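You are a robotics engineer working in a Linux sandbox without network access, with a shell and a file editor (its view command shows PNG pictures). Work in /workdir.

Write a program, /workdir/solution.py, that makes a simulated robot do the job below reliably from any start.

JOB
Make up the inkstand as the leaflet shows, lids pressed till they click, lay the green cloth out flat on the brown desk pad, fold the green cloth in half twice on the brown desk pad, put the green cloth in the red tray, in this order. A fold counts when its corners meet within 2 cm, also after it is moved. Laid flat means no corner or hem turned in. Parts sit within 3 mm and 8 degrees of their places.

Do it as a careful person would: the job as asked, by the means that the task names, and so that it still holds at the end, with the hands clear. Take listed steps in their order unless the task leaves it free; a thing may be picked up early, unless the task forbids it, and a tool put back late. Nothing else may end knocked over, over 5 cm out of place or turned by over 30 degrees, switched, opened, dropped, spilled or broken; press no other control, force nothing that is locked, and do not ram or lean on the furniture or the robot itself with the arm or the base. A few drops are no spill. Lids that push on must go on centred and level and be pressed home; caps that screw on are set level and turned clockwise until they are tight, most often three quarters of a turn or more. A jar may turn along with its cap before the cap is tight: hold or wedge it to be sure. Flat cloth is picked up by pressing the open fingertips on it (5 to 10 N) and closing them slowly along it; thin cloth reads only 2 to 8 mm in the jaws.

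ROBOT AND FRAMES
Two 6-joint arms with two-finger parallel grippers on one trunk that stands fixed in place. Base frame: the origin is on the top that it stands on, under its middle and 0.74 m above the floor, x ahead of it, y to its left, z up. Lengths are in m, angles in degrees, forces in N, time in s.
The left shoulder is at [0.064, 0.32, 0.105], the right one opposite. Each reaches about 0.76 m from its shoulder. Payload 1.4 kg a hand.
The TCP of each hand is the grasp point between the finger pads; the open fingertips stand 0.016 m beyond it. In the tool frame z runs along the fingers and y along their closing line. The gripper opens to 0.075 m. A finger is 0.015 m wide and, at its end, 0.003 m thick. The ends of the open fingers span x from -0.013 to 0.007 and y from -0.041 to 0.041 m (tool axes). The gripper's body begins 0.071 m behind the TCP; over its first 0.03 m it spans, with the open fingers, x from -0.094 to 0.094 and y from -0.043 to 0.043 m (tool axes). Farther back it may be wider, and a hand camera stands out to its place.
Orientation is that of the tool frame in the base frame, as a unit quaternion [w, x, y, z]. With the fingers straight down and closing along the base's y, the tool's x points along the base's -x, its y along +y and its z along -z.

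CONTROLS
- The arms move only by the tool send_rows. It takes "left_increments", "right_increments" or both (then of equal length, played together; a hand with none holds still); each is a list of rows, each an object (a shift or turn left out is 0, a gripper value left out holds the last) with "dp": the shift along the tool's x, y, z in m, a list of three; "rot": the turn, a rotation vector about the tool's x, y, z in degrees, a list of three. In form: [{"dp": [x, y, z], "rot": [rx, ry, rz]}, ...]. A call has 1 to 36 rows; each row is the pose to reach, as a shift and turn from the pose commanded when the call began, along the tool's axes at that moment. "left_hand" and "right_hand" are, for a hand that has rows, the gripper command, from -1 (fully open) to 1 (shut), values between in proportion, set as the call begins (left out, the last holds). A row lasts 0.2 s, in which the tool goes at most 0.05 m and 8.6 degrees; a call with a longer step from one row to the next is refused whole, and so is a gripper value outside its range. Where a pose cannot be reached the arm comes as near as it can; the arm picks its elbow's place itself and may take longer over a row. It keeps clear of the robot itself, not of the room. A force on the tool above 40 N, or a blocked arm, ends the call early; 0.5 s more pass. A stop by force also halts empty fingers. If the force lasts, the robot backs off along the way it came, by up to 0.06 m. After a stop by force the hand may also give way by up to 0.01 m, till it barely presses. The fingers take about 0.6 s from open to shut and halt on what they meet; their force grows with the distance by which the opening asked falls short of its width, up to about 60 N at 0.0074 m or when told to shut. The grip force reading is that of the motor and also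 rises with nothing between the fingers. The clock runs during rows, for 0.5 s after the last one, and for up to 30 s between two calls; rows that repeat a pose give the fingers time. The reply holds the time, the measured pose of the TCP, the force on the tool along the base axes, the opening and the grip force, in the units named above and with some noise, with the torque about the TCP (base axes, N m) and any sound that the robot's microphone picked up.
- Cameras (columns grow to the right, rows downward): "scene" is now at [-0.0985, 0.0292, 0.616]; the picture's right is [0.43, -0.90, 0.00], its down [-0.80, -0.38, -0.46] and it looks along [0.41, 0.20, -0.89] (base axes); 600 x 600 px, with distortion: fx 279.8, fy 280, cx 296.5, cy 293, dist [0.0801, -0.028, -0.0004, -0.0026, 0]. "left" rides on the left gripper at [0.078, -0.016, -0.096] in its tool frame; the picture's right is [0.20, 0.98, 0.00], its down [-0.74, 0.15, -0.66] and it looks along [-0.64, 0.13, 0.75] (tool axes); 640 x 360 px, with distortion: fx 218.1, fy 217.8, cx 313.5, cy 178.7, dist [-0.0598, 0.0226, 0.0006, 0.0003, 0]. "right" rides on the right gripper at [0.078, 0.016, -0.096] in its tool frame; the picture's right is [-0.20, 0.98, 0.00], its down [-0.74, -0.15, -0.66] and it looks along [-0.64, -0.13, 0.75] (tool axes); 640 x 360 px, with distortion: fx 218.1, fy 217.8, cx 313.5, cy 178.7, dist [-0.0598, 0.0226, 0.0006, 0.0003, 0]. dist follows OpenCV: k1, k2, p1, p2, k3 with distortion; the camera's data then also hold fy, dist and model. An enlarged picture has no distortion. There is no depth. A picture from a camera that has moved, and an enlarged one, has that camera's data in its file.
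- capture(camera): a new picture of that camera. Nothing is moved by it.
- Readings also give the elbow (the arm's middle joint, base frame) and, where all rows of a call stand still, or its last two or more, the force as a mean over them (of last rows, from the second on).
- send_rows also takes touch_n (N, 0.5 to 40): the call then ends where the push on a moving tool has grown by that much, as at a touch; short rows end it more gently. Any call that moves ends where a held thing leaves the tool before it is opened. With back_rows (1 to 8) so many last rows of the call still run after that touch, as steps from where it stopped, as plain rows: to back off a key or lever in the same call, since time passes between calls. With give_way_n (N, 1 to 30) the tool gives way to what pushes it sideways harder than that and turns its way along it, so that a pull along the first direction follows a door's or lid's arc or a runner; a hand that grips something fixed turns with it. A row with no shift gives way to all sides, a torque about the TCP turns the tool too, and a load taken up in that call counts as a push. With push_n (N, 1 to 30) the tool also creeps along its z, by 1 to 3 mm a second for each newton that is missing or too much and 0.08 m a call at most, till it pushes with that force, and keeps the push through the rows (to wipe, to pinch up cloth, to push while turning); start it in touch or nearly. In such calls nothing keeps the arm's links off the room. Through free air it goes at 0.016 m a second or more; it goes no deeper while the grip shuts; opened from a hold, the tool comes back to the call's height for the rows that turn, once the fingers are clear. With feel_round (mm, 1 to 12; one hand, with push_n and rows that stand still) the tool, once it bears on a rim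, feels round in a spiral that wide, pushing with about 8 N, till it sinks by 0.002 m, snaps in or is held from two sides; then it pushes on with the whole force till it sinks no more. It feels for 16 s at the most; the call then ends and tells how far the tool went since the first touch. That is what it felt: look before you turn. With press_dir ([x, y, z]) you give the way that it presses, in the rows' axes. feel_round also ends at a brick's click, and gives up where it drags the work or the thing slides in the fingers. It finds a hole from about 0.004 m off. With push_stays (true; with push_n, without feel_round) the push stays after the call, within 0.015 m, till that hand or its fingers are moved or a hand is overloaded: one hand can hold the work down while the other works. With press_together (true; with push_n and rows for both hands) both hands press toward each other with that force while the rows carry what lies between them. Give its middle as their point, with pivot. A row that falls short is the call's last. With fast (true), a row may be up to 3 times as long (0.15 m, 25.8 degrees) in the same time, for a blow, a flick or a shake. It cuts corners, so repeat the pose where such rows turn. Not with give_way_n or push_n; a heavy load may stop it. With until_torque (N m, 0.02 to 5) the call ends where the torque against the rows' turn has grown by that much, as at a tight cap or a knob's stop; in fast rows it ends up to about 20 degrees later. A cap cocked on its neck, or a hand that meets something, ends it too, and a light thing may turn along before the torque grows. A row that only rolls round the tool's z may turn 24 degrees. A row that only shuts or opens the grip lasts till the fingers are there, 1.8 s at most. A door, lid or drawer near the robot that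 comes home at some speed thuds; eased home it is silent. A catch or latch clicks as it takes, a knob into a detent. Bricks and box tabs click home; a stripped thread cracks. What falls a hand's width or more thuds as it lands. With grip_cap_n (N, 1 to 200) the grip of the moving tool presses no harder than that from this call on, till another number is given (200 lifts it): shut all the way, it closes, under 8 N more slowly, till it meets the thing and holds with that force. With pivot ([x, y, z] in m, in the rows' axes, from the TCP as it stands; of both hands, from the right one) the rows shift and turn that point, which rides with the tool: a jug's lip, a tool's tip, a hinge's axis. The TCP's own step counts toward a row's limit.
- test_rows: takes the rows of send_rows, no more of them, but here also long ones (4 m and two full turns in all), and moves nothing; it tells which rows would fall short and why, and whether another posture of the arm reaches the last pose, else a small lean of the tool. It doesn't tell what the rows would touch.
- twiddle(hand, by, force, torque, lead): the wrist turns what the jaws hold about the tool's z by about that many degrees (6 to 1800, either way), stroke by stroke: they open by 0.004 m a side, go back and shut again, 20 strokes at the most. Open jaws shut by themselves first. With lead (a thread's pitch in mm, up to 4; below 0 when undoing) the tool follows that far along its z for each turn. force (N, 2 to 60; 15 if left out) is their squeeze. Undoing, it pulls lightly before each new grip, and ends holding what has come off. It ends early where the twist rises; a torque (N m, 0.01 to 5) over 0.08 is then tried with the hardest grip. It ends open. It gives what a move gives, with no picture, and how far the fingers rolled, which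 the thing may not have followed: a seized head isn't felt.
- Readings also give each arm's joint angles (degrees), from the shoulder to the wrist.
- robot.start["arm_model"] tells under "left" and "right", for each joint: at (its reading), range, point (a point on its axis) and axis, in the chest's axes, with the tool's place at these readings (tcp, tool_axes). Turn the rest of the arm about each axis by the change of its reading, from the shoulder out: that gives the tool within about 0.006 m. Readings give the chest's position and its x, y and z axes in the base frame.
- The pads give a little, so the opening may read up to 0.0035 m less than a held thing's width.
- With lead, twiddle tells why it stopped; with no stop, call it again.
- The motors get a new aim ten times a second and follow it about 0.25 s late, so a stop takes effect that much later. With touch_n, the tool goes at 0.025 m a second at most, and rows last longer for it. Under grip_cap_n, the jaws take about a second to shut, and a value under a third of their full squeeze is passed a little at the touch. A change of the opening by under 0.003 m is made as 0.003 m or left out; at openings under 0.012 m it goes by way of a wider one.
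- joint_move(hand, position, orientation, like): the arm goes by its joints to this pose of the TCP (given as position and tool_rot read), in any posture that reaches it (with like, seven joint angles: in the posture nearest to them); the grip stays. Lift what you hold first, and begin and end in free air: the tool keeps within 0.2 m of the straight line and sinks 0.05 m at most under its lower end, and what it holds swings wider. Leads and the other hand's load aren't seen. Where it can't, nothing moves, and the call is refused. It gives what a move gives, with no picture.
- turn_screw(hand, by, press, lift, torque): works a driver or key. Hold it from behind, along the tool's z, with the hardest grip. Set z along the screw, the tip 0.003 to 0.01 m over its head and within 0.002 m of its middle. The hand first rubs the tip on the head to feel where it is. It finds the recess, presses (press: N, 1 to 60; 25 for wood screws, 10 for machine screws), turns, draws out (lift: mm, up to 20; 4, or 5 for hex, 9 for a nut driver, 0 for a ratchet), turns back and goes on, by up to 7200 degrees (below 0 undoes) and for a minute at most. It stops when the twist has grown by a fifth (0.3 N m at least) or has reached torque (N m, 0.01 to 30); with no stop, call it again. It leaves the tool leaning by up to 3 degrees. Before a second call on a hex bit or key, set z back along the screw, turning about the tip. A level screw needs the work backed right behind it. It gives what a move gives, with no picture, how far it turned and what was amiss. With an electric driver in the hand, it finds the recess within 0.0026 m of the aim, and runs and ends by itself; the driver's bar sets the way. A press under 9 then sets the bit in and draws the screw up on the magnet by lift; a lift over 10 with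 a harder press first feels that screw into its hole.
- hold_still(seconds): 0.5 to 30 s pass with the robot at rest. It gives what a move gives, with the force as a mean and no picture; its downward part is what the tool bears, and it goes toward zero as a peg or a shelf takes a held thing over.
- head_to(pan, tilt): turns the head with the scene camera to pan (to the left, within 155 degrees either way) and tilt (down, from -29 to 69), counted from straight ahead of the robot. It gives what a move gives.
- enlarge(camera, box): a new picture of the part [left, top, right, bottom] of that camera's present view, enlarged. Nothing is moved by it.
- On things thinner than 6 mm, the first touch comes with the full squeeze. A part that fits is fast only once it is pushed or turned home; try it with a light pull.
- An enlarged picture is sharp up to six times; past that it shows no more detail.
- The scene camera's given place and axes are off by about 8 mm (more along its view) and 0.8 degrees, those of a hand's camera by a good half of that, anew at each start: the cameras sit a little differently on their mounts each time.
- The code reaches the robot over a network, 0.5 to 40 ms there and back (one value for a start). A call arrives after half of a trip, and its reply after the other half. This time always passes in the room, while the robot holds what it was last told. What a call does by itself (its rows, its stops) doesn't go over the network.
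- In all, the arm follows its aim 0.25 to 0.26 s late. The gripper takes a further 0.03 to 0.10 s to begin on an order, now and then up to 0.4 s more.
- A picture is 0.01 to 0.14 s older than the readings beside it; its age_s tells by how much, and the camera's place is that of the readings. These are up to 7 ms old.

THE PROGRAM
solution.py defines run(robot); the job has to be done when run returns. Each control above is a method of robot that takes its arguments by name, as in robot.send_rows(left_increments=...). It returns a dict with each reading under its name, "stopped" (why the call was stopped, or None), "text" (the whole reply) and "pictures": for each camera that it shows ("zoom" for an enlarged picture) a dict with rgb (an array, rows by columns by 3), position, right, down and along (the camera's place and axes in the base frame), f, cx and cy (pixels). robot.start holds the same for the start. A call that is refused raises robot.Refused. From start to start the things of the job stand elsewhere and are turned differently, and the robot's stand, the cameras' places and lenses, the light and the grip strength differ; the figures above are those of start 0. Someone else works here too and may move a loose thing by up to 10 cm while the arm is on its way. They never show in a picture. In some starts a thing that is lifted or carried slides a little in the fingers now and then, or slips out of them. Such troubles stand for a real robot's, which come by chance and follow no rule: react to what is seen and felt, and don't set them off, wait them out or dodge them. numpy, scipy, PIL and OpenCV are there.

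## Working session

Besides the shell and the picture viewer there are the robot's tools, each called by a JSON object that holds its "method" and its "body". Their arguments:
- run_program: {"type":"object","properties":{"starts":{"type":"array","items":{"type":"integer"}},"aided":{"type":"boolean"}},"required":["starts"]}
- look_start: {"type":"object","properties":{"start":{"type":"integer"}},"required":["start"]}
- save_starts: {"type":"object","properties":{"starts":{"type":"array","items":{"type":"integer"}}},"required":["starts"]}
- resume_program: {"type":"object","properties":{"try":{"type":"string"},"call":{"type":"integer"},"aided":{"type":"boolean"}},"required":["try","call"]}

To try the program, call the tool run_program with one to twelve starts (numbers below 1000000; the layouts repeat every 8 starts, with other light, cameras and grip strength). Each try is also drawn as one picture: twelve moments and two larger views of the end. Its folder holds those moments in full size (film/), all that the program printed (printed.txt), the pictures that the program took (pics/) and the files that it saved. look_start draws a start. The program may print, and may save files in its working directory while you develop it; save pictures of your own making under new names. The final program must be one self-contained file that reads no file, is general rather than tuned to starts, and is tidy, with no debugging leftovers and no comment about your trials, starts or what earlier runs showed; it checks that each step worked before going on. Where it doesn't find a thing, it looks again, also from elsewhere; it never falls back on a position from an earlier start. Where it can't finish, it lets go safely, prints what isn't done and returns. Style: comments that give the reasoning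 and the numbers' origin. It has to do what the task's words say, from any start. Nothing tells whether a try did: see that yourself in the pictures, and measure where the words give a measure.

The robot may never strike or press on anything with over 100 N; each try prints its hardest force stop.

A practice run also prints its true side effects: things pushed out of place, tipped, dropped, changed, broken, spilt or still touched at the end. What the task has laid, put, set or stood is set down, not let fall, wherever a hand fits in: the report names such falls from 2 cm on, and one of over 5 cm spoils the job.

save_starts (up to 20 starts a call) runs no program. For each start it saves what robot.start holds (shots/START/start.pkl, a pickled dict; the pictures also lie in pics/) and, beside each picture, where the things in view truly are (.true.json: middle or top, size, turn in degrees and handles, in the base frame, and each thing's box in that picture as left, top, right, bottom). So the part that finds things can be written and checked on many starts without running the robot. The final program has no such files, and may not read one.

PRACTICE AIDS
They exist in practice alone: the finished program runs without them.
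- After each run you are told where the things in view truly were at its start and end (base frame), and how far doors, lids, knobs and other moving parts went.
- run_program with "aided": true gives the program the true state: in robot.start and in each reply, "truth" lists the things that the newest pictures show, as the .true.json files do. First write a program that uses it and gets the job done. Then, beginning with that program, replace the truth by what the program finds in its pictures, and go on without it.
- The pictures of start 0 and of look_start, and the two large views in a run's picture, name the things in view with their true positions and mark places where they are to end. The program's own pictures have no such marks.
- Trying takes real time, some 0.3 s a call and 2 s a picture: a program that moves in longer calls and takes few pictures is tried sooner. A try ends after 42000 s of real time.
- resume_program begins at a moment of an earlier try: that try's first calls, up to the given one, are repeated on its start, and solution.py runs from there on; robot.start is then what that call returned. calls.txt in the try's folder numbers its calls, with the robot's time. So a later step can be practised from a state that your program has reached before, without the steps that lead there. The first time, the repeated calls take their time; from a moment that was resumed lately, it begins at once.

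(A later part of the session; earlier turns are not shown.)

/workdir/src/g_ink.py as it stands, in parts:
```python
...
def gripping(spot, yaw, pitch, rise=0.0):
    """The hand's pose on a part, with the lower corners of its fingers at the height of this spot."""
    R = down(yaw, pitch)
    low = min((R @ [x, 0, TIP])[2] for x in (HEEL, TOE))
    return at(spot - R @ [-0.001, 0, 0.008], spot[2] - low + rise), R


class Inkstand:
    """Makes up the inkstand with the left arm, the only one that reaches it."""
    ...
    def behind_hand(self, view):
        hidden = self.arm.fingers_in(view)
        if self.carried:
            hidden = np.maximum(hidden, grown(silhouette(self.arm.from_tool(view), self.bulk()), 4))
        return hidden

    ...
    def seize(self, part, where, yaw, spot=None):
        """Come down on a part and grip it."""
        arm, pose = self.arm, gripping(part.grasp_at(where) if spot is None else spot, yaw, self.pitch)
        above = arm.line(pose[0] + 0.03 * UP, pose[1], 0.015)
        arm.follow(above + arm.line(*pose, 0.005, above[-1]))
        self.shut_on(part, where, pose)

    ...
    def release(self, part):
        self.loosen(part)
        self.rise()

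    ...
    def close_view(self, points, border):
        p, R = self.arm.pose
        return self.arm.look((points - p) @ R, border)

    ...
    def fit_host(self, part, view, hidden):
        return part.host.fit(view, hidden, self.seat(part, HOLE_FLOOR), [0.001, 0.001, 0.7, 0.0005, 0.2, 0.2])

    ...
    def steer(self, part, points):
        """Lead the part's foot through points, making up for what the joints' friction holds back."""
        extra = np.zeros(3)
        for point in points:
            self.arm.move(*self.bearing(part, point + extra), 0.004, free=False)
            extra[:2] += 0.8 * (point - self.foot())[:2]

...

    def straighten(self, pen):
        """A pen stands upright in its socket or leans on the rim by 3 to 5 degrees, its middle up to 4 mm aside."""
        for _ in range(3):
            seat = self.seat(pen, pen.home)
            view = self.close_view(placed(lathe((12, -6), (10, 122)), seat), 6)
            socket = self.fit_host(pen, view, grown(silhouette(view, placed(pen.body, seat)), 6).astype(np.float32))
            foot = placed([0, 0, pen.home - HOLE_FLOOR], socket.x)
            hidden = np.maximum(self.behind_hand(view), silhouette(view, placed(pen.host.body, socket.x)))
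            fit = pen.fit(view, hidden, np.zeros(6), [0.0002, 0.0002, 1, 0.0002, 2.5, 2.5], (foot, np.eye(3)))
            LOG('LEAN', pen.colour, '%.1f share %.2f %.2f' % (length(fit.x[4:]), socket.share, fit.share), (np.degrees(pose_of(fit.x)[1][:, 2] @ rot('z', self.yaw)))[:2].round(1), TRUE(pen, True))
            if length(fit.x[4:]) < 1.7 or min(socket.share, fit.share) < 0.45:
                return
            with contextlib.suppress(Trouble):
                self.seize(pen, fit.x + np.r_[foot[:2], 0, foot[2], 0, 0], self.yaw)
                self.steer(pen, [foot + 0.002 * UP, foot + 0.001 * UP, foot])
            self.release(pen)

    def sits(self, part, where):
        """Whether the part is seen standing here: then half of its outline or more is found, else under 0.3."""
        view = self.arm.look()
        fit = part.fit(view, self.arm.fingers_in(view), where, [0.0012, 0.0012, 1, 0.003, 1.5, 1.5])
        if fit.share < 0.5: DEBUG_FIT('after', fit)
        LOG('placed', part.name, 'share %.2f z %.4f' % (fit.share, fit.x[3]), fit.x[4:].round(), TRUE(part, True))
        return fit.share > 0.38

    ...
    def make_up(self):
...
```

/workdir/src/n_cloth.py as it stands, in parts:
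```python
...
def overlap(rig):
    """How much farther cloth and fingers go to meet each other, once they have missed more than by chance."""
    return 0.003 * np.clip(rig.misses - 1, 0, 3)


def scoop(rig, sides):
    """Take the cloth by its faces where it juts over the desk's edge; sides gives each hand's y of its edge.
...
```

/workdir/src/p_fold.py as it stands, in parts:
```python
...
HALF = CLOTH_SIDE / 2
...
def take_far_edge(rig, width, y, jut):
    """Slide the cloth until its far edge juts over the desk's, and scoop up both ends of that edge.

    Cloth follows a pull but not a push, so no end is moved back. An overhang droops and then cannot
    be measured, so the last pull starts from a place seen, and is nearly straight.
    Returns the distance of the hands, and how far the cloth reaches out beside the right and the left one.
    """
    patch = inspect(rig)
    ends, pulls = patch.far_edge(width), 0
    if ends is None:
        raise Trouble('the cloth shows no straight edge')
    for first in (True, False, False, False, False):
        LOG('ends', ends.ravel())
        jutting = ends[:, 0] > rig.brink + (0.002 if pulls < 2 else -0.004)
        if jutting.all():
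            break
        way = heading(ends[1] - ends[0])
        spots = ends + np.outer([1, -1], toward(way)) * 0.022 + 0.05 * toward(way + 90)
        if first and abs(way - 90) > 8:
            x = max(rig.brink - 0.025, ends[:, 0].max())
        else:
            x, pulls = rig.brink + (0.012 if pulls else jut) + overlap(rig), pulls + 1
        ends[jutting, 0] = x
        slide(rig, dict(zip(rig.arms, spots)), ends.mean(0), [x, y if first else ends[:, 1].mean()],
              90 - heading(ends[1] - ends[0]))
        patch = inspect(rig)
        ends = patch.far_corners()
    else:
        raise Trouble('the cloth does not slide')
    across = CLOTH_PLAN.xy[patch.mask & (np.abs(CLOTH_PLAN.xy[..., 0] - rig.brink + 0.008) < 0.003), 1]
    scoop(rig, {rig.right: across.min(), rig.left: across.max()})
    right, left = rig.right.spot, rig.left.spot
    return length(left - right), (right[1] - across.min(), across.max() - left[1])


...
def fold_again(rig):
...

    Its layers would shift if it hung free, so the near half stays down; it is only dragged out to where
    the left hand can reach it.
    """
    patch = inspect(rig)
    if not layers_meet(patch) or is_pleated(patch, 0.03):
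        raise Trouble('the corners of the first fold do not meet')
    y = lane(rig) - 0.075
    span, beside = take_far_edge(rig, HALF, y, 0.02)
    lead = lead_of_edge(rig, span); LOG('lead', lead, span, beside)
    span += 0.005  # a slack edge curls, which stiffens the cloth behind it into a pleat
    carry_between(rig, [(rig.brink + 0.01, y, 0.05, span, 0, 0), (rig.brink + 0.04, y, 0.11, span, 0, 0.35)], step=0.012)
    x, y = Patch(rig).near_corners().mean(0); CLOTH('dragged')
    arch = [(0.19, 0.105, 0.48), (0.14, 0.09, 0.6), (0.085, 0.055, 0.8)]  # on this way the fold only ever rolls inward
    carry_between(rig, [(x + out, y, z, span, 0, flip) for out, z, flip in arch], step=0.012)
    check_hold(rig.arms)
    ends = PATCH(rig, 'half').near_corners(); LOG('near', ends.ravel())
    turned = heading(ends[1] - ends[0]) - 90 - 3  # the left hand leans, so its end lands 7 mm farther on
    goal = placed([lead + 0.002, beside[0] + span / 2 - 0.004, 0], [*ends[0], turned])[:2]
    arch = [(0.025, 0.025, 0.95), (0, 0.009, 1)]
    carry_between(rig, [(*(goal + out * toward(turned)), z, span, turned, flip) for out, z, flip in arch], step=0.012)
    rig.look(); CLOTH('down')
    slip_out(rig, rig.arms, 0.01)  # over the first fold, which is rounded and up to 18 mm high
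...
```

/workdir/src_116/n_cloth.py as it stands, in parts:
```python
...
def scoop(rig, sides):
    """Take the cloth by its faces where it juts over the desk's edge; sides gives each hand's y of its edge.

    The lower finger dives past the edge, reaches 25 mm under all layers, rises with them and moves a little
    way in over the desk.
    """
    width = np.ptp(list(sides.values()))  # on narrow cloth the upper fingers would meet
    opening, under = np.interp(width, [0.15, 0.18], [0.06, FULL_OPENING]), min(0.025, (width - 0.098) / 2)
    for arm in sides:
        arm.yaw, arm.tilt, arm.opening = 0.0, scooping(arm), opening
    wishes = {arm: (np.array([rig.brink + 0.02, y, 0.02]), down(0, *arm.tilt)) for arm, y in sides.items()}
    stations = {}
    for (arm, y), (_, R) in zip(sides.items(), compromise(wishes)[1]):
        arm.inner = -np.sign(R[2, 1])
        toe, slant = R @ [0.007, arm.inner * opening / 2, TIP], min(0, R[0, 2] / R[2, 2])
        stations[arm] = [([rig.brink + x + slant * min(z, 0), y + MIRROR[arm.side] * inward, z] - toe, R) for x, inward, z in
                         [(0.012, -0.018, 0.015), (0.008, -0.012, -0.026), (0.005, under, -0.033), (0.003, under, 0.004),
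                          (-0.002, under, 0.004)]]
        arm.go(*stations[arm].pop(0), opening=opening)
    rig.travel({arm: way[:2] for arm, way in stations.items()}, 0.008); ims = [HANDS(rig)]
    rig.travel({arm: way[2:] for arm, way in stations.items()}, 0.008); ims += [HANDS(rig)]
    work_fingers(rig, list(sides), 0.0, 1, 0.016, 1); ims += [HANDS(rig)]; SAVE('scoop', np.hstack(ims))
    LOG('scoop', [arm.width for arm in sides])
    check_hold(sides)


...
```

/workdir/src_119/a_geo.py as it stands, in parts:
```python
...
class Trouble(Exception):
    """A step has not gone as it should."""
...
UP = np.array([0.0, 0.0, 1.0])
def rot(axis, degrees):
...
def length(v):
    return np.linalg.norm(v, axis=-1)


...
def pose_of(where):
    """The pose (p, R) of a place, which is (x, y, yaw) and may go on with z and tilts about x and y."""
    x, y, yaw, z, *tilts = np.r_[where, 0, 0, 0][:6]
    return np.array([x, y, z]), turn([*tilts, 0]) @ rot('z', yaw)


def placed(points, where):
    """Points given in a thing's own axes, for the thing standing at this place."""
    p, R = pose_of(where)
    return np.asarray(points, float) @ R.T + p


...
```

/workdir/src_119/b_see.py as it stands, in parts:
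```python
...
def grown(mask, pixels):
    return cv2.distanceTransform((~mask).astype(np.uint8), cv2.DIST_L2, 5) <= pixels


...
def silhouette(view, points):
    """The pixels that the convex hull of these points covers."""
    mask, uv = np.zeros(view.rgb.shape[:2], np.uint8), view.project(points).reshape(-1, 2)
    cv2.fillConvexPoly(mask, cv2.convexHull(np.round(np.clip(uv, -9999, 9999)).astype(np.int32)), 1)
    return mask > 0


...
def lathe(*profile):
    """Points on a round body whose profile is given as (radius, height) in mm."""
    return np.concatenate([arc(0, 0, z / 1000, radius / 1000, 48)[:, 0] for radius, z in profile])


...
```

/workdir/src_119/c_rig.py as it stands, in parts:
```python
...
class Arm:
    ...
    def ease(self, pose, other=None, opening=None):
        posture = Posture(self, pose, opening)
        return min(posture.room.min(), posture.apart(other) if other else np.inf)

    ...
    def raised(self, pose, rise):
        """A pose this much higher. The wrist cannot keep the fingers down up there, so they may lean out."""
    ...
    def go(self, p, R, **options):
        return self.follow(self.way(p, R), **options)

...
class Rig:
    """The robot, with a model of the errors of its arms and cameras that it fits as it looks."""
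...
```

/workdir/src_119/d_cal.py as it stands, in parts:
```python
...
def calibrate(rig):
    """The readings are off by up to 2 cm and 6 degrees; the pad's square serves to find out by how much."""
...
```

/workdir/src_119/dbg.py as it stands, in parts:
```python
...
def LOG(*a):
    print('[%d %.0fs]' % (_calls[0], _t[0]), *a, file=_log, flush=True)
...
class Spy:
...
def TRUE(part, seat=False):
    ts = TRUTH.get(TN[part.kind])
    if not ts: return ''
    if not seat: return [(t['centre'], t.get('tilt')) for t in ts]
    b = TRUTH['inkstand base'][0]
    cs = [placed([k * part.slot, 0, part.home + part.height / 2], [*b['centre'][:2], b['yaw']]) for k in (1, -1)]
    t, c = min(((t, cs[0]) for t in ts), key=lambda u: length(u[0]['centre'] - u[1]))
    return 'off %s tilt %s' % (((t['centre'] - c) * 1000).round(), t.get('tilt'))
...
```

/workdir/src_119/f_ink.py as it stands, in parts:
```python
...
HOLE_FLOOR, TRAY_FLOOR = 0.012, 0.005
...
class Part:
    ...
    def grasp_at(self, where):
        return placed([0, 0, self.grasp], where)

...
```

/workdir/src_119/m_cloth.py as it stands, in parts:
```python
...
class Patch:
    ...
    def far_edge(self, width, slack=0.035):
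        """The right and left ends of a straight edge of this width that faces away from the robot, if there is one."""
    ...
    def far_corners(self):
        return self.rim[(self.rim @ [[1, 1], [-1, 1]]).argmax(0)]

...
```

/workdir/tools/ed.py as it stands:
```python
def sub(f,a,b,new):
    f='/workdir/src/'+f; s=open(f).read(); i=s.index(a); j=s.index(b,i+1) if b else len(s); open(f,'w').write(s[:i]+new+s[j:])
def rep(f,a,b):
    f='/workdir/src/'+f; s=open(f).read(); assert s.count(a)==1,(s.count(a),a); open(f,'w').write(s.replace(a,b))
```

```bash
cd /workdir; sed -n 215,262p src/n_cloth.py; sed -n 250,258p src/c_rig.py; grep -n "def close_view" -A14 src/g_ink.py; grep -n "def release" -A22 src/g_ink.py; grep -n "def seize" -A32 src/g_ink.py; grep -n "def raised" -A8 src/c_rig.py;  grep -n "def ease" -A12 src/c_rig.py; grep -n "def gripping" -A8 src/*.py; grep -n "def grasp(" -A40 src/g_ink.py
```

```text
    carry(rig, {arm: [[*placed(at(spot - pivot + 0.003 * unit(spot - middle), arm.spot[2] - 0.001), where), arm.yaw + where[2]]
                      for where in places[1:]] for arm, spot in spots.items()}, 0.008); f1 = [np.r_[(arm.read[0] - arm.aim[0])[:2] * 1000, arm.force[2]] for arm in spots]
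    lags = {arm: at(0.6 * (arm.aim[0] - arm.read[0]), 0) for arm in spots}
    shift(rig, lags, 0.002)
    shift(rig, {arm: at(-lag / 2, 0.005) for arm, lag in lags.items()}, 0.001)
    lift_off(rig, spots); LOG('   slide', *np.round(f0), '|', *np.round(f1), [np.round(arm.tilt) for arm in spots])


def overlap(rig):
    """How much farther cloth and fingers go to meet each other, once they have missed more than by chance."""
    return 0.003 * np.clip(rig.misses - 1, 0, 3)


def scoop(rig, sides):
    """Take the cloth by its faces where it juts over the desk's edge; sides gives each hand's y of its edge.

    The lower finger dives past the edge, reaches 25 mm under all layers, rises with them and moves a little
    way in over the desk.
    """
    width = np.ptp(list(sides.values()))  # on narrow cloth the upper fingers would meet
    opening, under = np.interp(width, [0.15, 0.18], [0.06, FULL_OPENING]), min(0.025, (width - 0.098) / 2)
    for arm in sides:
        arm.yaw, arm.tilt, arm.opening = 0.0, scooping(arm), opening
    wishes = {arm: (np.array([rig.brink + 0.02, y, 0.02]), down(0, *arm.tilt)) for arm, y in sides.items()}
    stations = {}
    for (arm, y), (_, R) in zip(sides.items(), compromise(wishes)[1]):
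        arm.inner = -np.sign(R[2, 1])
        toe, slant = R @ [0.007, arm.inner * opening / 2, TIP], min(0, R[0, 2] / R[2, 2])
        stations[arm] = [([rig.brink + x + slant * min(z, 0), y + MIRROR[arm.side] * inward, z] - toe, R) for x, inward, z in
                         [(0.012, -0.018, 0.015), (0.008, -0.012, -0.026), (0.005, under, -0.033), (0.003, under, 0.004),
                          (-0.002 - overlap(rig), under, 0.004)]]
        arm.go(*stations[arm].pop(0), opening=opening)
    rig.travel({arm: way[:2] for arm, way in stations.items()}, 0.008); ims = [HANDS(rig)]
    rig.travel({arm: way[2:] for arm, way in stations.items()}, 0.008); ims += [HANDS(rig)]
    work_fingers(rig, list(sides), 0.0, 1, 0.016, 1); ims += [HANDS(rig)]; SAVE('scoop', np.hstack(ims))
    LOG('scoop', [arm.width for arm in sides])
    rig.misses += not all(map(holds, sides))
    check_hold(sides)


def slip_out(rig, arms, rise=0.003):
    """Let go of scooped cloth; the lower fingers leave sideways, so that their pulls cancel."""
    for arm in arms:
        arm.inner = -np.sign(arm.goal[1][2, 1])
    work_fingers(rig, arms, 0.02, 1, 0.02, 1)
    shift(rig, {arm: at(-MIRROR[arm.side] * 0.035 * toward(arm.yaw + 90), rise) for arm in arms})
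    lift_off(rig, arms)


class Rig:
    """The robot, with a model of the errors of its arms and cameras that it fits as it looks."""

    def __init__(self, robot):
        self.robot, self.model, self.obstacles, self.clicked = robot, Estimate(), {}, False
        self.pad_colour, self.brink, self.rehearsing, self.time, self.misses = None, None, False, 0.0, 0
        self.model.add('head camera', 0.0, HEAD_CAMERA_SD)
        self.left, self.right = Arm(self, 'left'), Arm(self, 'right')
224:    def close_view(self, points, border):
225-        p, R = self.arm.pose
226-        return self.arm.look((points - p) @ R, border)
227-
228-    def decoys(self, view, part):
229-        """Where a picture shows known things that might be taken for this fallen part; for steel, any edge might."""
230-        hidden, hulls = self.behind_seated(view, self.base), [placed(RAIL, self.base)]
231-        hulls += [placed(other.body, other.where) for other in self.parts if other.where is not None]
232-        if part.kind == 'socket':
233-            hidden = np.maximum(hidden, behind(view, FOOT_PLATE, 0.015))
234-            hulls.append(placed(np.r_[rectangle(0, 0, 0, 0.25, 0.094), rectangle(0, 0, BASE_TOP, 0.24, 0.084)], self.base))
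235-        return np.max([hidden] + [grown(silhouette(view, hull), 4) for hull in hulls], 0)
236-
237-    def recover(self, part, views):
238-        """Take up a part that has fallen, whichever way it has come to rest; a pen is stood in its hole again."""
177:    def release(self, part):
178-        self.loosen(part)
179-        self.rise()
180-
181-    def pick(self, part):
182-        """Fetch a loose part. It may have been moved meanwhile, so it is sighted again from just above."""
183-        arm = self.arm
184-        for swing in (0, 0, 35, -35, 0):  # from one side, another part may hide it
185-            views = self.survey([part])
186-            if part.stood is None:
187-                raise Trouble('the %s is not to be found' % part.name)
188-            if part.where is None or (part.upset and part.beneath):
189-                self.recover(part, views)
190-                if self.carried:
191-                    return
192-            before, (self.pitch, yaw, self.yaw) = part.where, self.plan(part)
193-            above, aside = (arm.raised(gripping(part.grasp_at(before), yaw + by, self.pitch), 0.072) for by in (0, swing))
194-            arm.go(*(aside if arm.ease(aside) > 0.3 else above), opening=part.width + 0.016)
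195-            view = arm.look()
196-            if part not in self.sight_parts(view, part.name):
197-                SAVE('unseen', view.rgb); LOG('unseen', TRUE(part))
198-                self.note(part, None)
199-            elif length(part.where[:2] - before[:2]) < 0.008:
156:    def seize(self, part, where, yaw, spot=None):
157-        """Come down on a part and grip it."""
158-        arm, pose = self.arm, gripping(part.grasp_at(where) if spot is None else spot, yaw, self.pitch)
159-        above = arm.line(pose[0] + 0.03 * UP, pose[1], 0.015)
160-        arm.follow(above + arm.line(*pose, 0.005, above[-1]))
161-        self.shut_on(part, where, pose)
162-
163-    def grasp(self, part, where, yaw, spot=None):
164-        self.seize(part, where, yaw, spot)
165-        self.rise()
166-
167-    def rise(self):
168-        self.rig.travel({self.arm: [self.arm.raised(self.arm.goal, rise) for rise in (0.04, 0.072)]}, 0.015)
169-
170-    def loosen(self, part):
171-        arm = self.arm
172-        self.carried, arm.load = None, arm.load[:0]
173-        for _ in range(3):
174-            with contextlib.suppress(Trouble):  # a stop by force halts the fingers as well
175-                return arm.follow([(arm.goal[0] + UP * 0.002, arm.goal[1])] * 4, part.width + 0.012, rest=0)
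176-
177-    def release(self, part):
178-        self.loosen(part)
179-        self.rise()
180-
181-    def pick(self, part):
182-        """Fetch a loose part. It may have been moved meanwhile, so it is sighted again from just above."""
183-        arm = self.arm
184-        for swing in (0, 0, 35, -35, 0):  # from one side, another part may hide it
185-            views = self.survey([part])
186-            if part.stood is None:
187-                raise Trouble('the %s is not to be found' % part.name)
188-            if part.where is None or (part.upset and part.beneath):
152:    def raised(self, pose, rise):
153-        """A pose this much higher. The wrist cannot keep the fingers down up there, so they may lean out."""
154-        tips, out = pose[0] + pose[1] @ TIPS + rise * UP, self.outward(pose[0])
155-        for tilt in range(0, 60, 2):
156-            high = over(tips, rot('z', out) @ rot('y', -tilt) @ rot('z', -out) @ pose[1])
157-            if inverse(self.side, *self.as_read(high))[3] < RANGES[3, 1] - 4:
158-                break
159-        return high
160-
136:    def ease(self, pose, other=None, opening=None):
137-        posture = Posture(self, pose, opening)
138-        return min(posture.room.min(), posture.apart(other) if other else np.inf)
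139-
140-    def lean(self, tips, yaw, pitch=0):
141-        """The pose for the fingertips at this point that leans in or out no more than it must."""
142-        out = self.outward(tips)
143-        wanted = down(np.clip(wrap(yaw - out), -105, 105), pitch)
144-        tried = []
145-        for tilt in sorted(range(-60, 101, 3), key=abs):
146-            pose = over(tips, rot('z', out) @ rot('y', -tilt) @ wanted)
147-            tried.append((self.ease(pose), pose))
148-            if tried[-1][0] >= 1:
src/g_ink.py:21:def gripping(spot, yaw, pitch, rise=0.0):
src/g_ink.py-22-    """The hand's pose on a part, with the lower corners of its fingers at the height of this spot."""
src/g_ink.py-23-    R = down(yaw, pitch)
src/g_ink.py-24-    low = min((R @ [x, 0, TIP])[2] for x in (HEEL, TOE))
src/g_ink.py-25-    return at(spot - R @ [-0.001, 0, 0.008], spot[2] - low + rise), R
src/g_ink.py-26-
src/g_ink.py-27-
src/g_ink.py-28-class Inkstand:
src/g_ink.py-29-    """Makes up the inkstand with the left arm, the only one that reaches it."""
163:    def grasp(self, part, where, yaw, spot=None):
164-        self.seize(part, where, yaw, spot)
165-        self.rise()
166-
167-    def rise(self):
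168-        self.rig.travel({self.arm: [self.arm.raised(self.arm.goal, rise) for rise in (0.04, 0.072)]}, 0.015)
169-
170-    def loosen(self, part):
171-        arm = self.arm
172-        self.carried, arm.load = None, arm.load[:0]
173-        for _ in range(3):
174-            with contextlib.suppress(Trouble):  # a stop by force halts the fingers as well
175-                return arm.follow([(arm.goal[0] + UP * 0.002, arm.goal[1])] * 4, part.width + 0.012, rest=0)
176-
177-    def release(self, part):
178-        self.loosen(part)
179-        self.rise()
180-
181-    def pick(self, part):
182-        """Fetch a loose part. It may have been moved meanwhile, so it is sighted again from just above."""
183-        arm = self.arm
184-        for swing in (0, 0, 35, -35, 0):  # from one side, another part may hide it
185-            views = self.survey([part])
186-            if part.stood is None:
187-                raise Trouble('the %s is not to be found' % part.name)
188-            if part.where is None or (part.upset and part.beneath):
189-                self.recover(part, views)
190-                if self.carried:
191-                    return
192-            before, (self.pitch, yaw, self.yaw) = part.where, self.plan(part)
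193-            above, aside = (arm.raised(gripping(part.grasp_at(before), yaw + by, self.pitch), 0.072) for by in (0, swing))
194-            arm.go(*(aside if arm.ease(aside) > 0.3 else above), opening=part.width + 0.016)
195-            view = arm.look()
196-            if part not in self.sight_parts(view, part.name):
197-                SAVE('unseen', view.rgb); LOG('unseen', TRUE(part))
198-                self.note(part, None)
199-            elif length(part.where[:2] - before[:2]) < 0.008:
200-                if swing:
201-                    arm.go(*above)
202-                return self.grasp(part, part.where, yaw + wrap(part.where[2] - before[2], 90))
203-        raise Trouble('the %s is not where it was seen' % part.name)
```

```bash
cd /workdir; grep -n "def far_corners" -A14 src/m_cloth.py; grep -n "def far_edge" -A30 src/m_cloth.py; grep -n "class Patch" -A40 src/m_cloth.py; grep -n "def put_down" -A25 src/n_cloth.py; grep -n "def step_aside" -A18 src/n_cloth.py
```

```text
143:    def far_corners(self):
144-        return self.rim[(self.rim @ [[1, 1], [-1, 1]]).argmax(0)]
145-
146-    def near_corners(self):
147-        return self.rim[(self.rim @ [[-1, -1], [-1, 1]]).argmax(0)]
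148-
149-    def in_plain_view(self, points):
150-        return sample(self.hidden.astype(np.float32), CLOTH_PLAN.pixel(points)) == 0
151-
152-    def quadrangle(self):
153-        """Corners of the four straight sides that fit the outline: near left, near right, far right, far left."""
154-        box = cv2.boxPoints(cv2.minAreaRect(self.rim.astype(np.float32))).astype(float)
155-        out = unit(box - np.roll(box, 1, 0)) + unit(box - np.roll(box, -1, 0))
156-        corners = box[np.argsort([(heading(v) - 90) % 360 for v in out])]
157-        for _ in range(3):
125:    def far_edge(self, width, slack=0.035):
126-        """The right and left ends of a straight edge of this width that faces away from the robot, if there is one."""
127-        found, corners = [], self.vertices(130)
128-        for i in corners:
129-            for j in corners:
130-                edge, way = self.rim[j] - self.rim[i], (j - i) % len(self.rim) * STRIDE
131-                if abs(length(edge) - width) < slack and way < 1.12 * length(edge) and abs(heading(edge) - 90) < 45:
132-                    found.append((abs(length(edge) - width), i, j))
133-        return self.rim[list(min(found)[1:])] if found else None
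134-
135-    def onto_far_edge(self, ends):
136-        """Two points shifted along x onto the line that fits the far edge between them, where no hand hides it."""
137-        columns = np.flatnonzero(self.mask.any(0))
138-        edge = CLOTH_PLAN.xy[-1 - self.mask[::-1, columns].argmax(0), columns]
139-        edge = edge[(edge[:, 1] > ends[0, 1] + 0.04) & (edge[:, 1] < ends[1, 1] - 0.025)]
140-        slope, offset = stats.theilslopes(edge[:, 0], edge[:, 1])[:2]
141-        return np.c_[offset + slope * ends[:, 1], ends[:, 1]]
142-
143-    def far_corners(self):
144-        return self.rim[(self.rim @ [[1, 1], [-1, 1]]).argmax(0)]
145-
146-    def near_corners(self):
147-        return self.rim[(self.rim @ [[-1, -1], [-1, 1]]).argmax(0)]
148-
149-    def in_plain_view(self, points):
150-        return sample(self.hidden.astype(np.float32), CLOTH_PLAN.pixel(points)) == 0
151-
152-    def quadrangle(self):
153-        """Corners of the four straight sides that fit the outline: near left, near right, far right, far left."""
154-        box = cv2.boxPoints(cv2.minAreaRect(self.rim.astype(np.float32))).astype(float)
155-        out = unit(box - np.roll(box, 1, 0)) + unit(box - np.roll(box, -1, 0))
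39:class Patch:
40-    """The cloth as the head sees it, taken to lie at the height z."""
41-
42-    def __init__(self, rig, z=0.002):
43-        points = None
44-        for _ in range(2):
45-            self.view = rig.look(points, 14)
46-            self.hidden = behind_robot(rig, self.view, z)
47-            mask = cloth_in(rig, self.view, z, self.hidden)
48-            if mask.sum() * CLOTH_PLAN.cell ** 2 < 0.03 * CLOTH_SIDE ** 2:
49-                raise Trouble('the cloth is not to be seen')
50-            points = at(CLOTH_PLAN.xy[mask][::37], z)
51-        self.trace(ndimage.binary_fill_holes(mask), CLOTH_PLAN.picture(self.view, z)[0][..., 1])
52-
53-    def trace(self, mask, light):
54-        """Find the outline, and the creases: where the shading changes by 2.5 % a millimetre."""
55-        self.mask, self.area = mask, mask.sum() * CLOTH_PLAN.cell ** 2
56-        self.middle = CLOTH_PLAN.xy[mask].mean(0)
57-        self.depth = ndimage.distance_transform_edt(mask) * CLOTH_PLAN.cell
58-        self.creased = ndimage.gaussian_gradient_magnitude(np.log(light + 5), 1.3) > 0.025
59-        contour = cv2.findContours(mask.astype(np.uint8), cv2.RETR_EXTERNAL, cv2.CHAIN_APPROX_NONE)[0][0]
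60-        rim = ndimage.gaussian_filter1d(CLOTH_PLAN.place(contour[:, 0]), 1.0, axis=0, mode='wrap')
61-        way = np.r_[0, np.cumsum(length(np.diff(rim, axis=0)))]
62-        self.rim = np.stack([np.interp(np.arange(0, way[-1], STRIDE), way, part) for part in rim.T], -1)
63-
64-    def stretch(self, i, j):
65-        """The outline from its point i on to j."""
66-        return np.roll(self.rim, -i, 0)[:(j - i) % len(self.rim) + 1]
67-
68-    def roughness(self, i, j):
69-        """The creased share of the 25 mm of cloth that border a stretch of the outline."""
70-        band = (self.depth > 0.006) & (self.depth < 0.025)
71-        near = cdist(CLOTH_PLAN.xy[band][::3], self.stretch(i, j)[::4]).min(1) < 0.025
72-        return self.creased[band][::3][near].mean()
73-
74-    def legs(self, reach):
75-        n = round(reach / STRIDE)
76-        return np.roll(self.rim, -n, 0) - self.rim, np.roll(self.rim, n, 0) - self.rim
77-
78-    def angles(self, reach):
79-        """The inner angle of the outline at each of its points, between legs of this length."""
264:def put_down(rig):
265-    """After a mishap, lay whatever hangs from the hands on the pad, and free them."""
266-    holding = [arm for arm in rig.arms if holds(arm) and arm.tips[2] > 0.04]
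267-    withdraw(rig, [arm for arm in rig.arms if arm not in holding])
268-    if holding:
269-        move = rig.model['pad'][:2] + [0.08, -0.04] - np.mean([arm.spot[:2] for arm in holding], 0)
270-        with contextlib.suppress(Trouble):
271-            shift(rig, {arm: at(move, max(0, 0.15 - arm.spot[2])) for arm in holding}, 0.025)
272-        with contextlib.suppress(Trouble):
273-            shift(rig, {arm: (0.012 - arm.spot[2]) * UP for arm in holding}, 0.025)
274-            if holding[0].opening < NIP / 2:
275-                slip_out(rig, holding)
276-        withdraw(rig, holding)
277-
278-
279-def withdraw(rig, arms):
280-    """Open the hands and take them aside; an arm that is in the other's way gets a second turn."""
281-    for arm in 2 * list(arms):
282-        with contextlib.suppress(Trouble):
283-            if arm.opening < 0.03:
284-                arm.grip(0.03)
285-        with contextlib.suppress(Trouble):
286-            if arm.tips[2] < 0.045:
287-                arm.move(arm.goal[0] + (0.06 - arm.tips[2]) * unit(UP - arm.goal[1][:, 2]))
288-        with contextlib.suppress(Trouble):
289-            step_aside(rig, [arm])
```

```bash
cd /workdir; cat > /tmp/e1.py <<'EOF'
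exec(open('/workdir/tools/ed.py').read())
sub('n_cloth.py', 'def overlap(rig):', 'def scoop(rig, sides):', '')
rep('n_cloth.py', '(-0.002 - overlap(rig), under, 0.004)', '(-0.002, under, 0.004)')
rep('n_cloth.py', "    rig.misses += not all(map(holds, sides))\n", '')
rep('c_rig.py', "self.pad_colour, self.brink, self.rehearsing, self.time, self.misses = None, None, False, 0.0, 0", "self.pad_colour, self.brink, self.rehearsing, self.time = None, None, False, 0.0")
rep('p_fold.py', " + overlap(rig), pulls + 1", ", pulls + 1")
rep('p_fold.py', "    ends, pulls = patch.far_edge(width), 0\n", "    ends, area, pulls = patch.far_edge(width), patch.area, 0\n")
rep('p_fold.py', "        jutting = ends[:, 0] > rig.brink + (0.002 if pulls < 2 else -0.004)\n",
"""        reach = np.array([patch.rim[length(patch.rim - end) < 0.04, 0].max() for end in ends])  # a corner may be blunt
        jutting = reach > rig.brink + (0.002 if pulls < 2 else -0.004)
""")
rep('p_fold.py', """        ends = patch.far_corners()
    else:
""", """        ends = patch.far_corners()
        if area - patch.area > 0.04 * width or (pulls and np.ptp(ends[:, 0]) > 0.045):
            raise Trouble('the cloth hangs too far over the edge')  # one more pull might send it to the floor
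    else:
""")
rep('p_fold.py', "take_far_edge(rig, HALF, y, 0.02)", "take_far_edge(rig, HALF, y, 0.018)")
rep('p_fold.py', "arch = [(0.19, 0.105, 0.48), (0.14, 0.09, 0.6), (0.085, 0.055, 0.8)]", "arch = [(0.179, 0.105, 0.48), (0.129, 0.09, 0.6), (0.074, 0.055, 0.8)]")
rep('p_fold.py', "[(x + out, y, z, span, 0, flip) for out, z, flip in arch]", "[(x + lead + out, y, z, span, 0, flip) for out, z, flip in arch]")
sub('g_ink.py', '    def straighten(self, pen):', '    def sits(self, part, where):', '''    def sight_pen(self, pen):
        """The floor of a pen's socket, and the pen's pose in it. From one side, glare or the other pen may blur it."""
        arm, seat = self.arm, self.seat(pen, pen.home)
        for swing in (0, 35, -35):
            above, aside = arm.goal, arm.raised(gripping(pen.grasp_at(seat), self.yaw + swing, self.pitch), 0.072)
            if swing and arm.ease(aside) < 0.3:
                continue
            if swing:
                arm.go(*aside)
            view = self.close_view(placed(lathe((12, -6), (10, 122)), seat), 6)
            socket = self.fit_host(pen, view, grown(silhouette(view, placed(pen.body, seat)), 6).astype(np.float32))
            foot = placed([0, 0, pen.home - HOLE_FLOOR], socket.x)
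            hidden = np.maximum(self.behind_hand(view), silhouette(view, placed(pen.host.body, socket.x)))
            fit = pen.fit(view, hidden, np.zeros(6), [0.0002, 0.0002, 1, 0.0002, 2.5, 2.5], (foot, np.eye(3)))
            LOG('LEAN', pen.colour, swing, '%.1f share %.2f %.2f' % (length(fit.x[4:]), socket.share, fit.share), (np.degrees(pose_of(fit.x)[1][:, 2] @ rot('z', self.yaw)))[:2].round(1), TRUE(pen, True))
            if swing:
                arm.go(*above)
            if min(socket.share, fit.share) > 0.45:
                return foot, fit.x + np.r_[foot[:2], 0, foot[2], 0, 0]
        return None, None

    def straighten(self, pen):
        """A pen stands upright in its socket or leans on the rim by 3 to 5 degrees, its middle up to 4 mm aside."""
        for limit in np.linspace(1.6, 2.6, 8):
            foot, where = self.sight_pen(pen)
            if where is None or length(where[4:]) < limit:
                return
            with contextlib.suppress(Trouble):
                self.seize(pen, where, self.yaw)
                self.steer(pen, [foot + 0.002 * UP, foot + 0.001 * UP, foot])
            self.release(pen)

''')
EOF
python3 /tmp/e1.py; grep -n "    def go" -A32 src/c_rig.py; grep -n "def note_base" -A14 src/g_ink.py; grep -n "def fit_host" -A22 src/g_ink.py; grep -n "def grasp_at" -A6 src/f_ink.py; grep -n "MISHAPS =" src/*.py
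```

```text
112:    def goal(self):
113-        return self.truly(self.aim)
114-
115-    @property
116-    def tips(self):
117-        p, R = self.pose
118-        return p + R @ TIPS
119-
120-    @property
121-    def spot(self):
122-        p, R = self.goal
123-        return p + sole(R)
124-
125-    @property
126-    def other(self):
127-        return self.rig.right if self is self.rig.left else self.rig.left
128-
129-    def outward(self, point):
130-        return heading(np.asarray(point)[:2] - FOOT[self.side][:2])
131-
132-    @property
133-    def posture(self):
134-        return Posture(self, self.goal)
135-
136-    def ease(self, pose, other=None, opening=None):
137-        posture = Posture(self, pose, opening)
138-        return min(posture.room.min(), posture.apart(other) if other else np.inf)
139-
140-    def lean(self, tips, yaw, pitch=0):
141-        """The pose for the fingertips at this point that leans in or out no more than it must."""
142-        out = self.outward(tips)
143-        wanted = down(np.clip(wrap(yaw - out), -105, 105), pitch)
144-        tried = []
--
203:    def go(self, p, R, **options):
204-        return self.follow(self.way(p, R), **options)
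205-
206-    def follow(self, poses, opening=None, **options):
207-        return self.rig.play({self: poses}, {} if opening is None else {self: opening}, **options)
208-
209-    def move(self, p, R=None, step=0.03, **options):
210-        return self.follow(self.line(p, R, step), **options)
211-
212-    def grip(self, opening, rows=3, **options):
213-        return self.follow([self.goal] * rows, opening, rest=0, **options)
214-
215-    def camera(self, view, x):
216-        """The view as it truly is, given x: the errors of arm and camera and the joints' play."""
217-        p, R = forward(self.side, true_joints(view.joints, x[:12]) + x[21:27])
218-        p = p + x[9:12]
219-        return view.moved(p + R @ (self.mount[0] + x[15:18]), R @ turn(x[12:15]) @ self.mount[1], x[18:21])
220-
221-    def from_tool(self, view, x=None):
222-        """The view in the tool's axes."""
223-        x = self.rig.model[self.unknowns[1]] if x is None else x
224-        return view.moved(self.mount[0] + x[3:6], turn(x[:3]) @ self.mount[1], x[6:9])
225-
226-    def look(self, points=None, border=10):
227-        """A picture from the hand; with points (in the tool's axes), enlarged around them."""
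228-        view = self.rig.shoot(self.side, self.from_tool(self.lens), points, border)
229-        return self.adopt(view)
230-
231-    def adopt(self, view):
232-        R = view.R @ self.mount[1].T
233-        view.joints, view.width = inverse(self.side, view.p - R @ self.mount[0], R), self.width
234-        return self.camera(view, np.r_[self.rig.model.belief(self.unknowns)[0], np.zeros(6)])
235-
41:    def note_base(self, where):
42-        self.base = where
43-        for part in self.parts:
44-            if part.seated:
45-                self.note(part, self.seat(part, part.home))
46-
47-    def seat(self, part, z):
48-        return np.r_[placed([part.slot, 0, 0], self.base)[:2], self.base[2], z, 0, 0]
49-
50-    def over_base(self, spot, margin):
51-        offset = at(spot[:2] - self.base[:2], 0) @ rot('z', self.base[2])
52-        return (np.abs(offset[:2]) < np.divide(BASE_SIZE, 2) + margin).all()
53-
54-    def bulk(self):
55-        """Points around the carried part, in the tool's axes."""
358:    def fit_host(self, part, view, hidden):
359-        return part.host.fit(view, hidden, self.seat(part, HOLE_FLOOR), [0.001, 0.001, 0.7, 0.0005, 0.2, 0.2])
360-
361-    def take_aim(self, part):
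362-        """Measure the held part and its seat in one picture, so that the arm's errors drop out."""
363-        (p, R), seat = self.arm.pose, self.seat(part, part.entry)
364-        view = self.close_view(np.r_[self.bulk() @ R.T + p, placed(rectangle(0, 0, 0, 0.05, 0.05), seat)], 4)
365-        self.measure_held(part, view)
366-        if part.host:
367-            fit = self.fit_host(part, view, self.behind_hand(view))
368-            entry = placed([0, 0, part.entry - HOLE_FLOOR], fit.x)
369-        else:
370-            fit = self.fit_base(view, self.base, 0.001)
371-            entry = placed([part.slot, 0, part.entry], fit.x)
372-        if fit.share < 0.6: DEBUG_FIT('badseat', fit)
373-        return (entry if fit.share > 0.6 else pose_of(seat)[0]), view.p
374-
375-    def steer(self, part, points):
376-        """Lead the part's foot through points, making up for what the joints' friction holds back."""
377-        extra = np.zeros(3)
378-        for point in points:
379-            self.arm.move(*self.bearing(part, point + extra), 0.004, free=False)
380-            extra[:2] += 0.8 * (point - self.foot())[:2]
91:    def grasp_at(self, where):
92-        return placed([0, 0, self.grasp], where)
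93-
94-    def likeness(self, view, shades, spots):
95-        """From 0 to 1, how much the picture looks as if the part stood on each of these spots."""
96-        score = 1.0
97-        for colour, wanted, points in self.signs:
src/a_geo.py:19:MISHAPS = (Trouble, ValueError, IndexError)
```

```bash
cd /workdir; cat tools/b.sh; cat src/exp_ink.txt | head -30; echo ----; head -30 src/exp.py; echo; tail -12 src/dbg.py; grep -n "^def run" -A12 src/*.py | head -60; grep -n "    def way" -A26 src/c_rig.py
```

```text
#!/bin/bash
cd /workdir/src; cat [a-y]_*.py dbg.py ${1:-exp.py} > ../solution.py; python3 -m py_compile ../solution.py
def main(robot):
    rig = Rig(Spy(robot)); L, R = rig.left, rig.right
    rig.turn_head(30, 60); learn_pad(rig)
    rig.model.observe(['pad'], lambda x: (x - [0.2, 0.215, 0]) / [1e-4, 1e-4, 0.01])
    L.swing([0.10, 0.56, 0.26], down(165, 35, -25)); SAVE('leaf', L.look().rgb)
    L.swing([0.16, 0.58, 0.20], down(70, 30))
    L.swing([0.36, 0.33, 0.20], down(0, 25))
    L.swing([0.32, 0.31, 0.05], down(0)); LOG(learn_fingertips(L))
    for p, o in [([0.33, 0.28, 0.13], (-85, 0)), ([0.18, 0.10, 0.15], (-100, 10)), ([0.31, 0.12, 0.14], (-45, 5)), ([0.31, 0.30, 0.16], (30, 0))]:
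        L.swing(p, down(*o)); learn_from(L, [PAD_MARK])
    ink = Inkstand(rig); ink.survey(ink.parts)
    rig.model.add('base', ink.base[:3], [0.005, 0.005, 1.5])
    for u, z, yaw, pitch in [(0.0, 0.09, -60, 0), (0.02, 0.08, 0, 0), (-0.01, 0.10, 50, 0), (0.08, 0.09, 0, 12)]:
        L.go(placed([u, 0, z], ink.base), down(L.outward(ink.base) + yaw, pitch)); learn_from(L, [BASE_MARK])
    ink.base = np.r_[rig.model['base'], 0, 0, 0]
    ink.make_up()
----

def SPREAD(tag):
    if not TRUTH: return
    c = CORNERS(); LOG('SPREAD', tag, '%.0f' % (1000 * cdist(c, c).max()), ((c - c.mean(0)) * 1000).round().astype(int).tolist(), c.mean(0).round(3), TRUTH['green cloth'][0].get('top_z'))
def run(robot):
    import traceback
    try: main(robot)
    except Exception as e: LOG('FAILED', repr(e), [(f.name, f.lineno) for f in traceback.extract_tb(e.__traceback__)][1:])
def START():
    return int(os.getcwd().split('start')[-1]) if 'start' in os.getcwd() else 0
def DUMP(tag, view, **more):
    vd = dict(view.__dict__); vd['rgb'] = view.rgb.astype(np.uint8)
    pickle.dump(dict(view=vd, **more), open('%s%03d.pkl' % (tag, _n[0]), 'wb'))
src/dbg.py:104:def run(robot):
src/dbg.py-105-    import traceback
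src/dbg.py-106-    try: main(robot)
src/dbg.py-107-    except Exception as e: LOG('FAILED', repr(e), [(f.name, f.lineno) for f in traceback.extract_tb(e.__traceback__)][1:])
src/dbg.py-108-def START():
src/dbg.py-109-    return int(os.getcwd().split('start')[-1]) if 'start' in os.getcwd() else 0
src/dbg.py-110-def DUMP(tag, view, **more):
src/dbg.py-111-    vd = dict(view.__dict__); vd['rgb'] = view.rgb.astype(np.uint8)
src/dbg.py-112-    pickle.dump(dict(view=vd, **more), open('%s%03d.pkl' % (tag, _n[0]), 'wb'))
179:    def way(self, p, R, start=None):
180-        """A clear way through free air: one sweep, or else two by the shortest of many detours."""
181-        ends, other = [start or self.goal, (np.asarray(p, float), R)], self.other.posture
182-        a, b = (inverse(self.side, *self.as_read(pose)) for pose in ends)
183-        least = min(1.0, *(self.ease(pose, other) for pose in ends)) - 0.15
184-        lowest = min((p + R @ TIPS)[2] for p, R in ends) - 0.015
185-
186-        def clear(q):
187-            pose = self.truly(forward(self.side, q))
188-            return (pose[0] + pose[1] @ TIPS)[2] > lowest and self.ease(pose, other) > least
189-
190-        def open_between(a, b):
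191-            return all(map(clear, np.linspace(a, b, 2 + int(np.abs(b - a).max() / 2.5))))
192-
193-        if open_between(a, b):
194-            return self.sweep(*ends[1], start=ends[0])
195-        rng = np.random.default_rng(0)
196-        detours = a + (b - a) * rng.random((600, 6)) + rng.normal(size=(600, 6)) * np.linspace(5, 45, 600)[:, None]
197-        for q in sorted(detours, key=lambda q: length(q - a) + length(q - b)):
198-            if (RANGES[:, 0] < q).all() and (q < RANGES[:, 1]).all() and open_between(q, a) and open_between(q, b):
199-                first = self.sweep(*self.truly(forward(self.side, q)), start=ends[0])
200-                return first + self.sweep(*ends[1], start=first[-1])
201-        raise Trouble('the %s arm finds no clear way' % self.side)
202-
203-    def go(self, p, R, **options):
204-        return self.follow(self.way(p, R), **options)
205-
```

```bash
cd /workdir; grep -n "'pen'" src/f_ink.py | head; cat > /tmp/e2.py <<'EOF'
exec(open('/workdir/tools/ed.py').read())
sub('g_ink.py', '    def sight_pen(self, pen):', '    def sits(self, part, where):', '''    def lean_of(self, pen):
        """The pose of a pen in its socket, or None if either does not show clearly."""
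        seat = self.seat(pen, pen.home)
        view = self.close_view(placed(lathe((12, -6), (10, 122)), seat), 6)
        socket = self.fit_host(pen, view, grown(silhouette(view, placed(pen.body, seat)), 6).astype(np.float32))
        foot = placed([0, 0, pen.home - HOLE_FLOOR], socket.x)
        hidden = np.maximum(self.behind_hand(view), silhouette(view, placed(pen.host.body, socket.x)))
        fit = pen.fit(view, hidden, np.zeros(6), [0.0002, 0.0002, 1, 0.0002, 2.5, 2.5], (foot, np.eye(3)))
        LOG('LEAN', pen.colour, '%.1f share %.2f %.2f' % (length(fit.x[4:]), socket.share, fit.share), np.degrees(pose_of(fit.x)[1][:2, 2]).round(1), TRUE(pen, True))
        return fit.x + np.r_[foot[:2], 0, foot[2], 0, 0] if min(socket.share, fit.share) > 0.45 else None

    def sight_pen(self, pen):
        """The same from just above the pen, else with the hand turned to either side."""
        arm, where, above = self.arm, self.lean_of(pen), self.arm.goal
        for swing in (35, -35):
            aside = arm.raised(gripping(pen.grasp_at(self.seat(pen, pen.home)), self.yaw + swing, self.pitch), 0.072)
            if where is None and arm.ease(aside) > 0.3:
                with contextlib.suppress(Trouble):
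                    arm.go(*aside)
                    where = self.lean_of(pen)
                    arm.go(*above)
        return where

    def straighten(self, pen):
        """A pen stands upright in its socket or leans on the rim by 3 to 5 degrees, its middle up to 4 mm aside."""
        for limit in np.linspace(1.6, 2.6, 8):
            where = self.sight_pen(pen)
            if where is None or length(where[4:]) < limit:
                return
            foot = pose_of(where)[0]
            with contextlib.suppress(Trouble):
                self.seize(pen, where, self.yaw)
                self.steer(pen, [foot + 0.002 * UP, foot + 0.001 * UP, foot])
            self.release(pen)

''')
EOF
python3 /tmp/e2.py; grep -n "^def pose_of" -A6 src/*.py; sed -n '/^class Part/,/def grasp_at/p' src/f_ink.py | grep -n -i "pen" 
cat src/exp.py > src/exp_swing.txt; cat >> src/exp_swing.txt <<'EOF'
_lean = Inkstand.lean_of; _k = {}
def lean_of(self, pen):
    w = _lean(self, pen); _k[pen.colour] = _k.get(pen.colour, 0) + 1
    return None if _k[pen.colour] <= (1 if pen.colour == 'blue' else 2) else w
Inkstand.lean_of = lean_of
def main(robot):
    rig = Rig(Spy(robot)); calibrate(rig); Inkstand(rig).make_up(); LOG('DONE')
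EOF
tools/b.sh exp_swing.txt; grep -n "def LOG" -A6 src/dbg.py
```

```text
112:        if frame and self.kind == 'pen':
126:        square, lean = self.kind == 'inkwell', 2.5 if self.kind == 'pen' else 0.01  # pens have play in their holes
src/a_geo.py:83:def pose_of(where):
src/a_geo.py-84-    """The pose (p, R) of a place, which is (x, y, yaw) and may go on with z and tilts about x and y."""
src/a_geo.py-85-    x, y, yaw, z, *tilts = np.r_[where, 0, 0, 0][:6]
src/a_geo.py-86-    return np.array([x, y, z]), turn([*tilts, 0]) @ rot('z', yaw)
src/a_geo.py-87-
src/a_geo.py-88-
src/a_geo.py-89-def placed(points, where):
6:def LOG(*a):
7-    print('[%d %.0fs]' % (_calls[0], _t[0]), *a, file=_log, flush=True)
8-def SAVE(name, im):
9-    _n[0] += 1
10-    Image.fromarray(np.clip(im, 0, 255).astype(np.uint8)).save('d%03d_%s.jpg' % (_n[0], name.split(' ')[0]), quality=88)
11-    return _n[0]
12-def DRAW(v, Es, sc=1):
```

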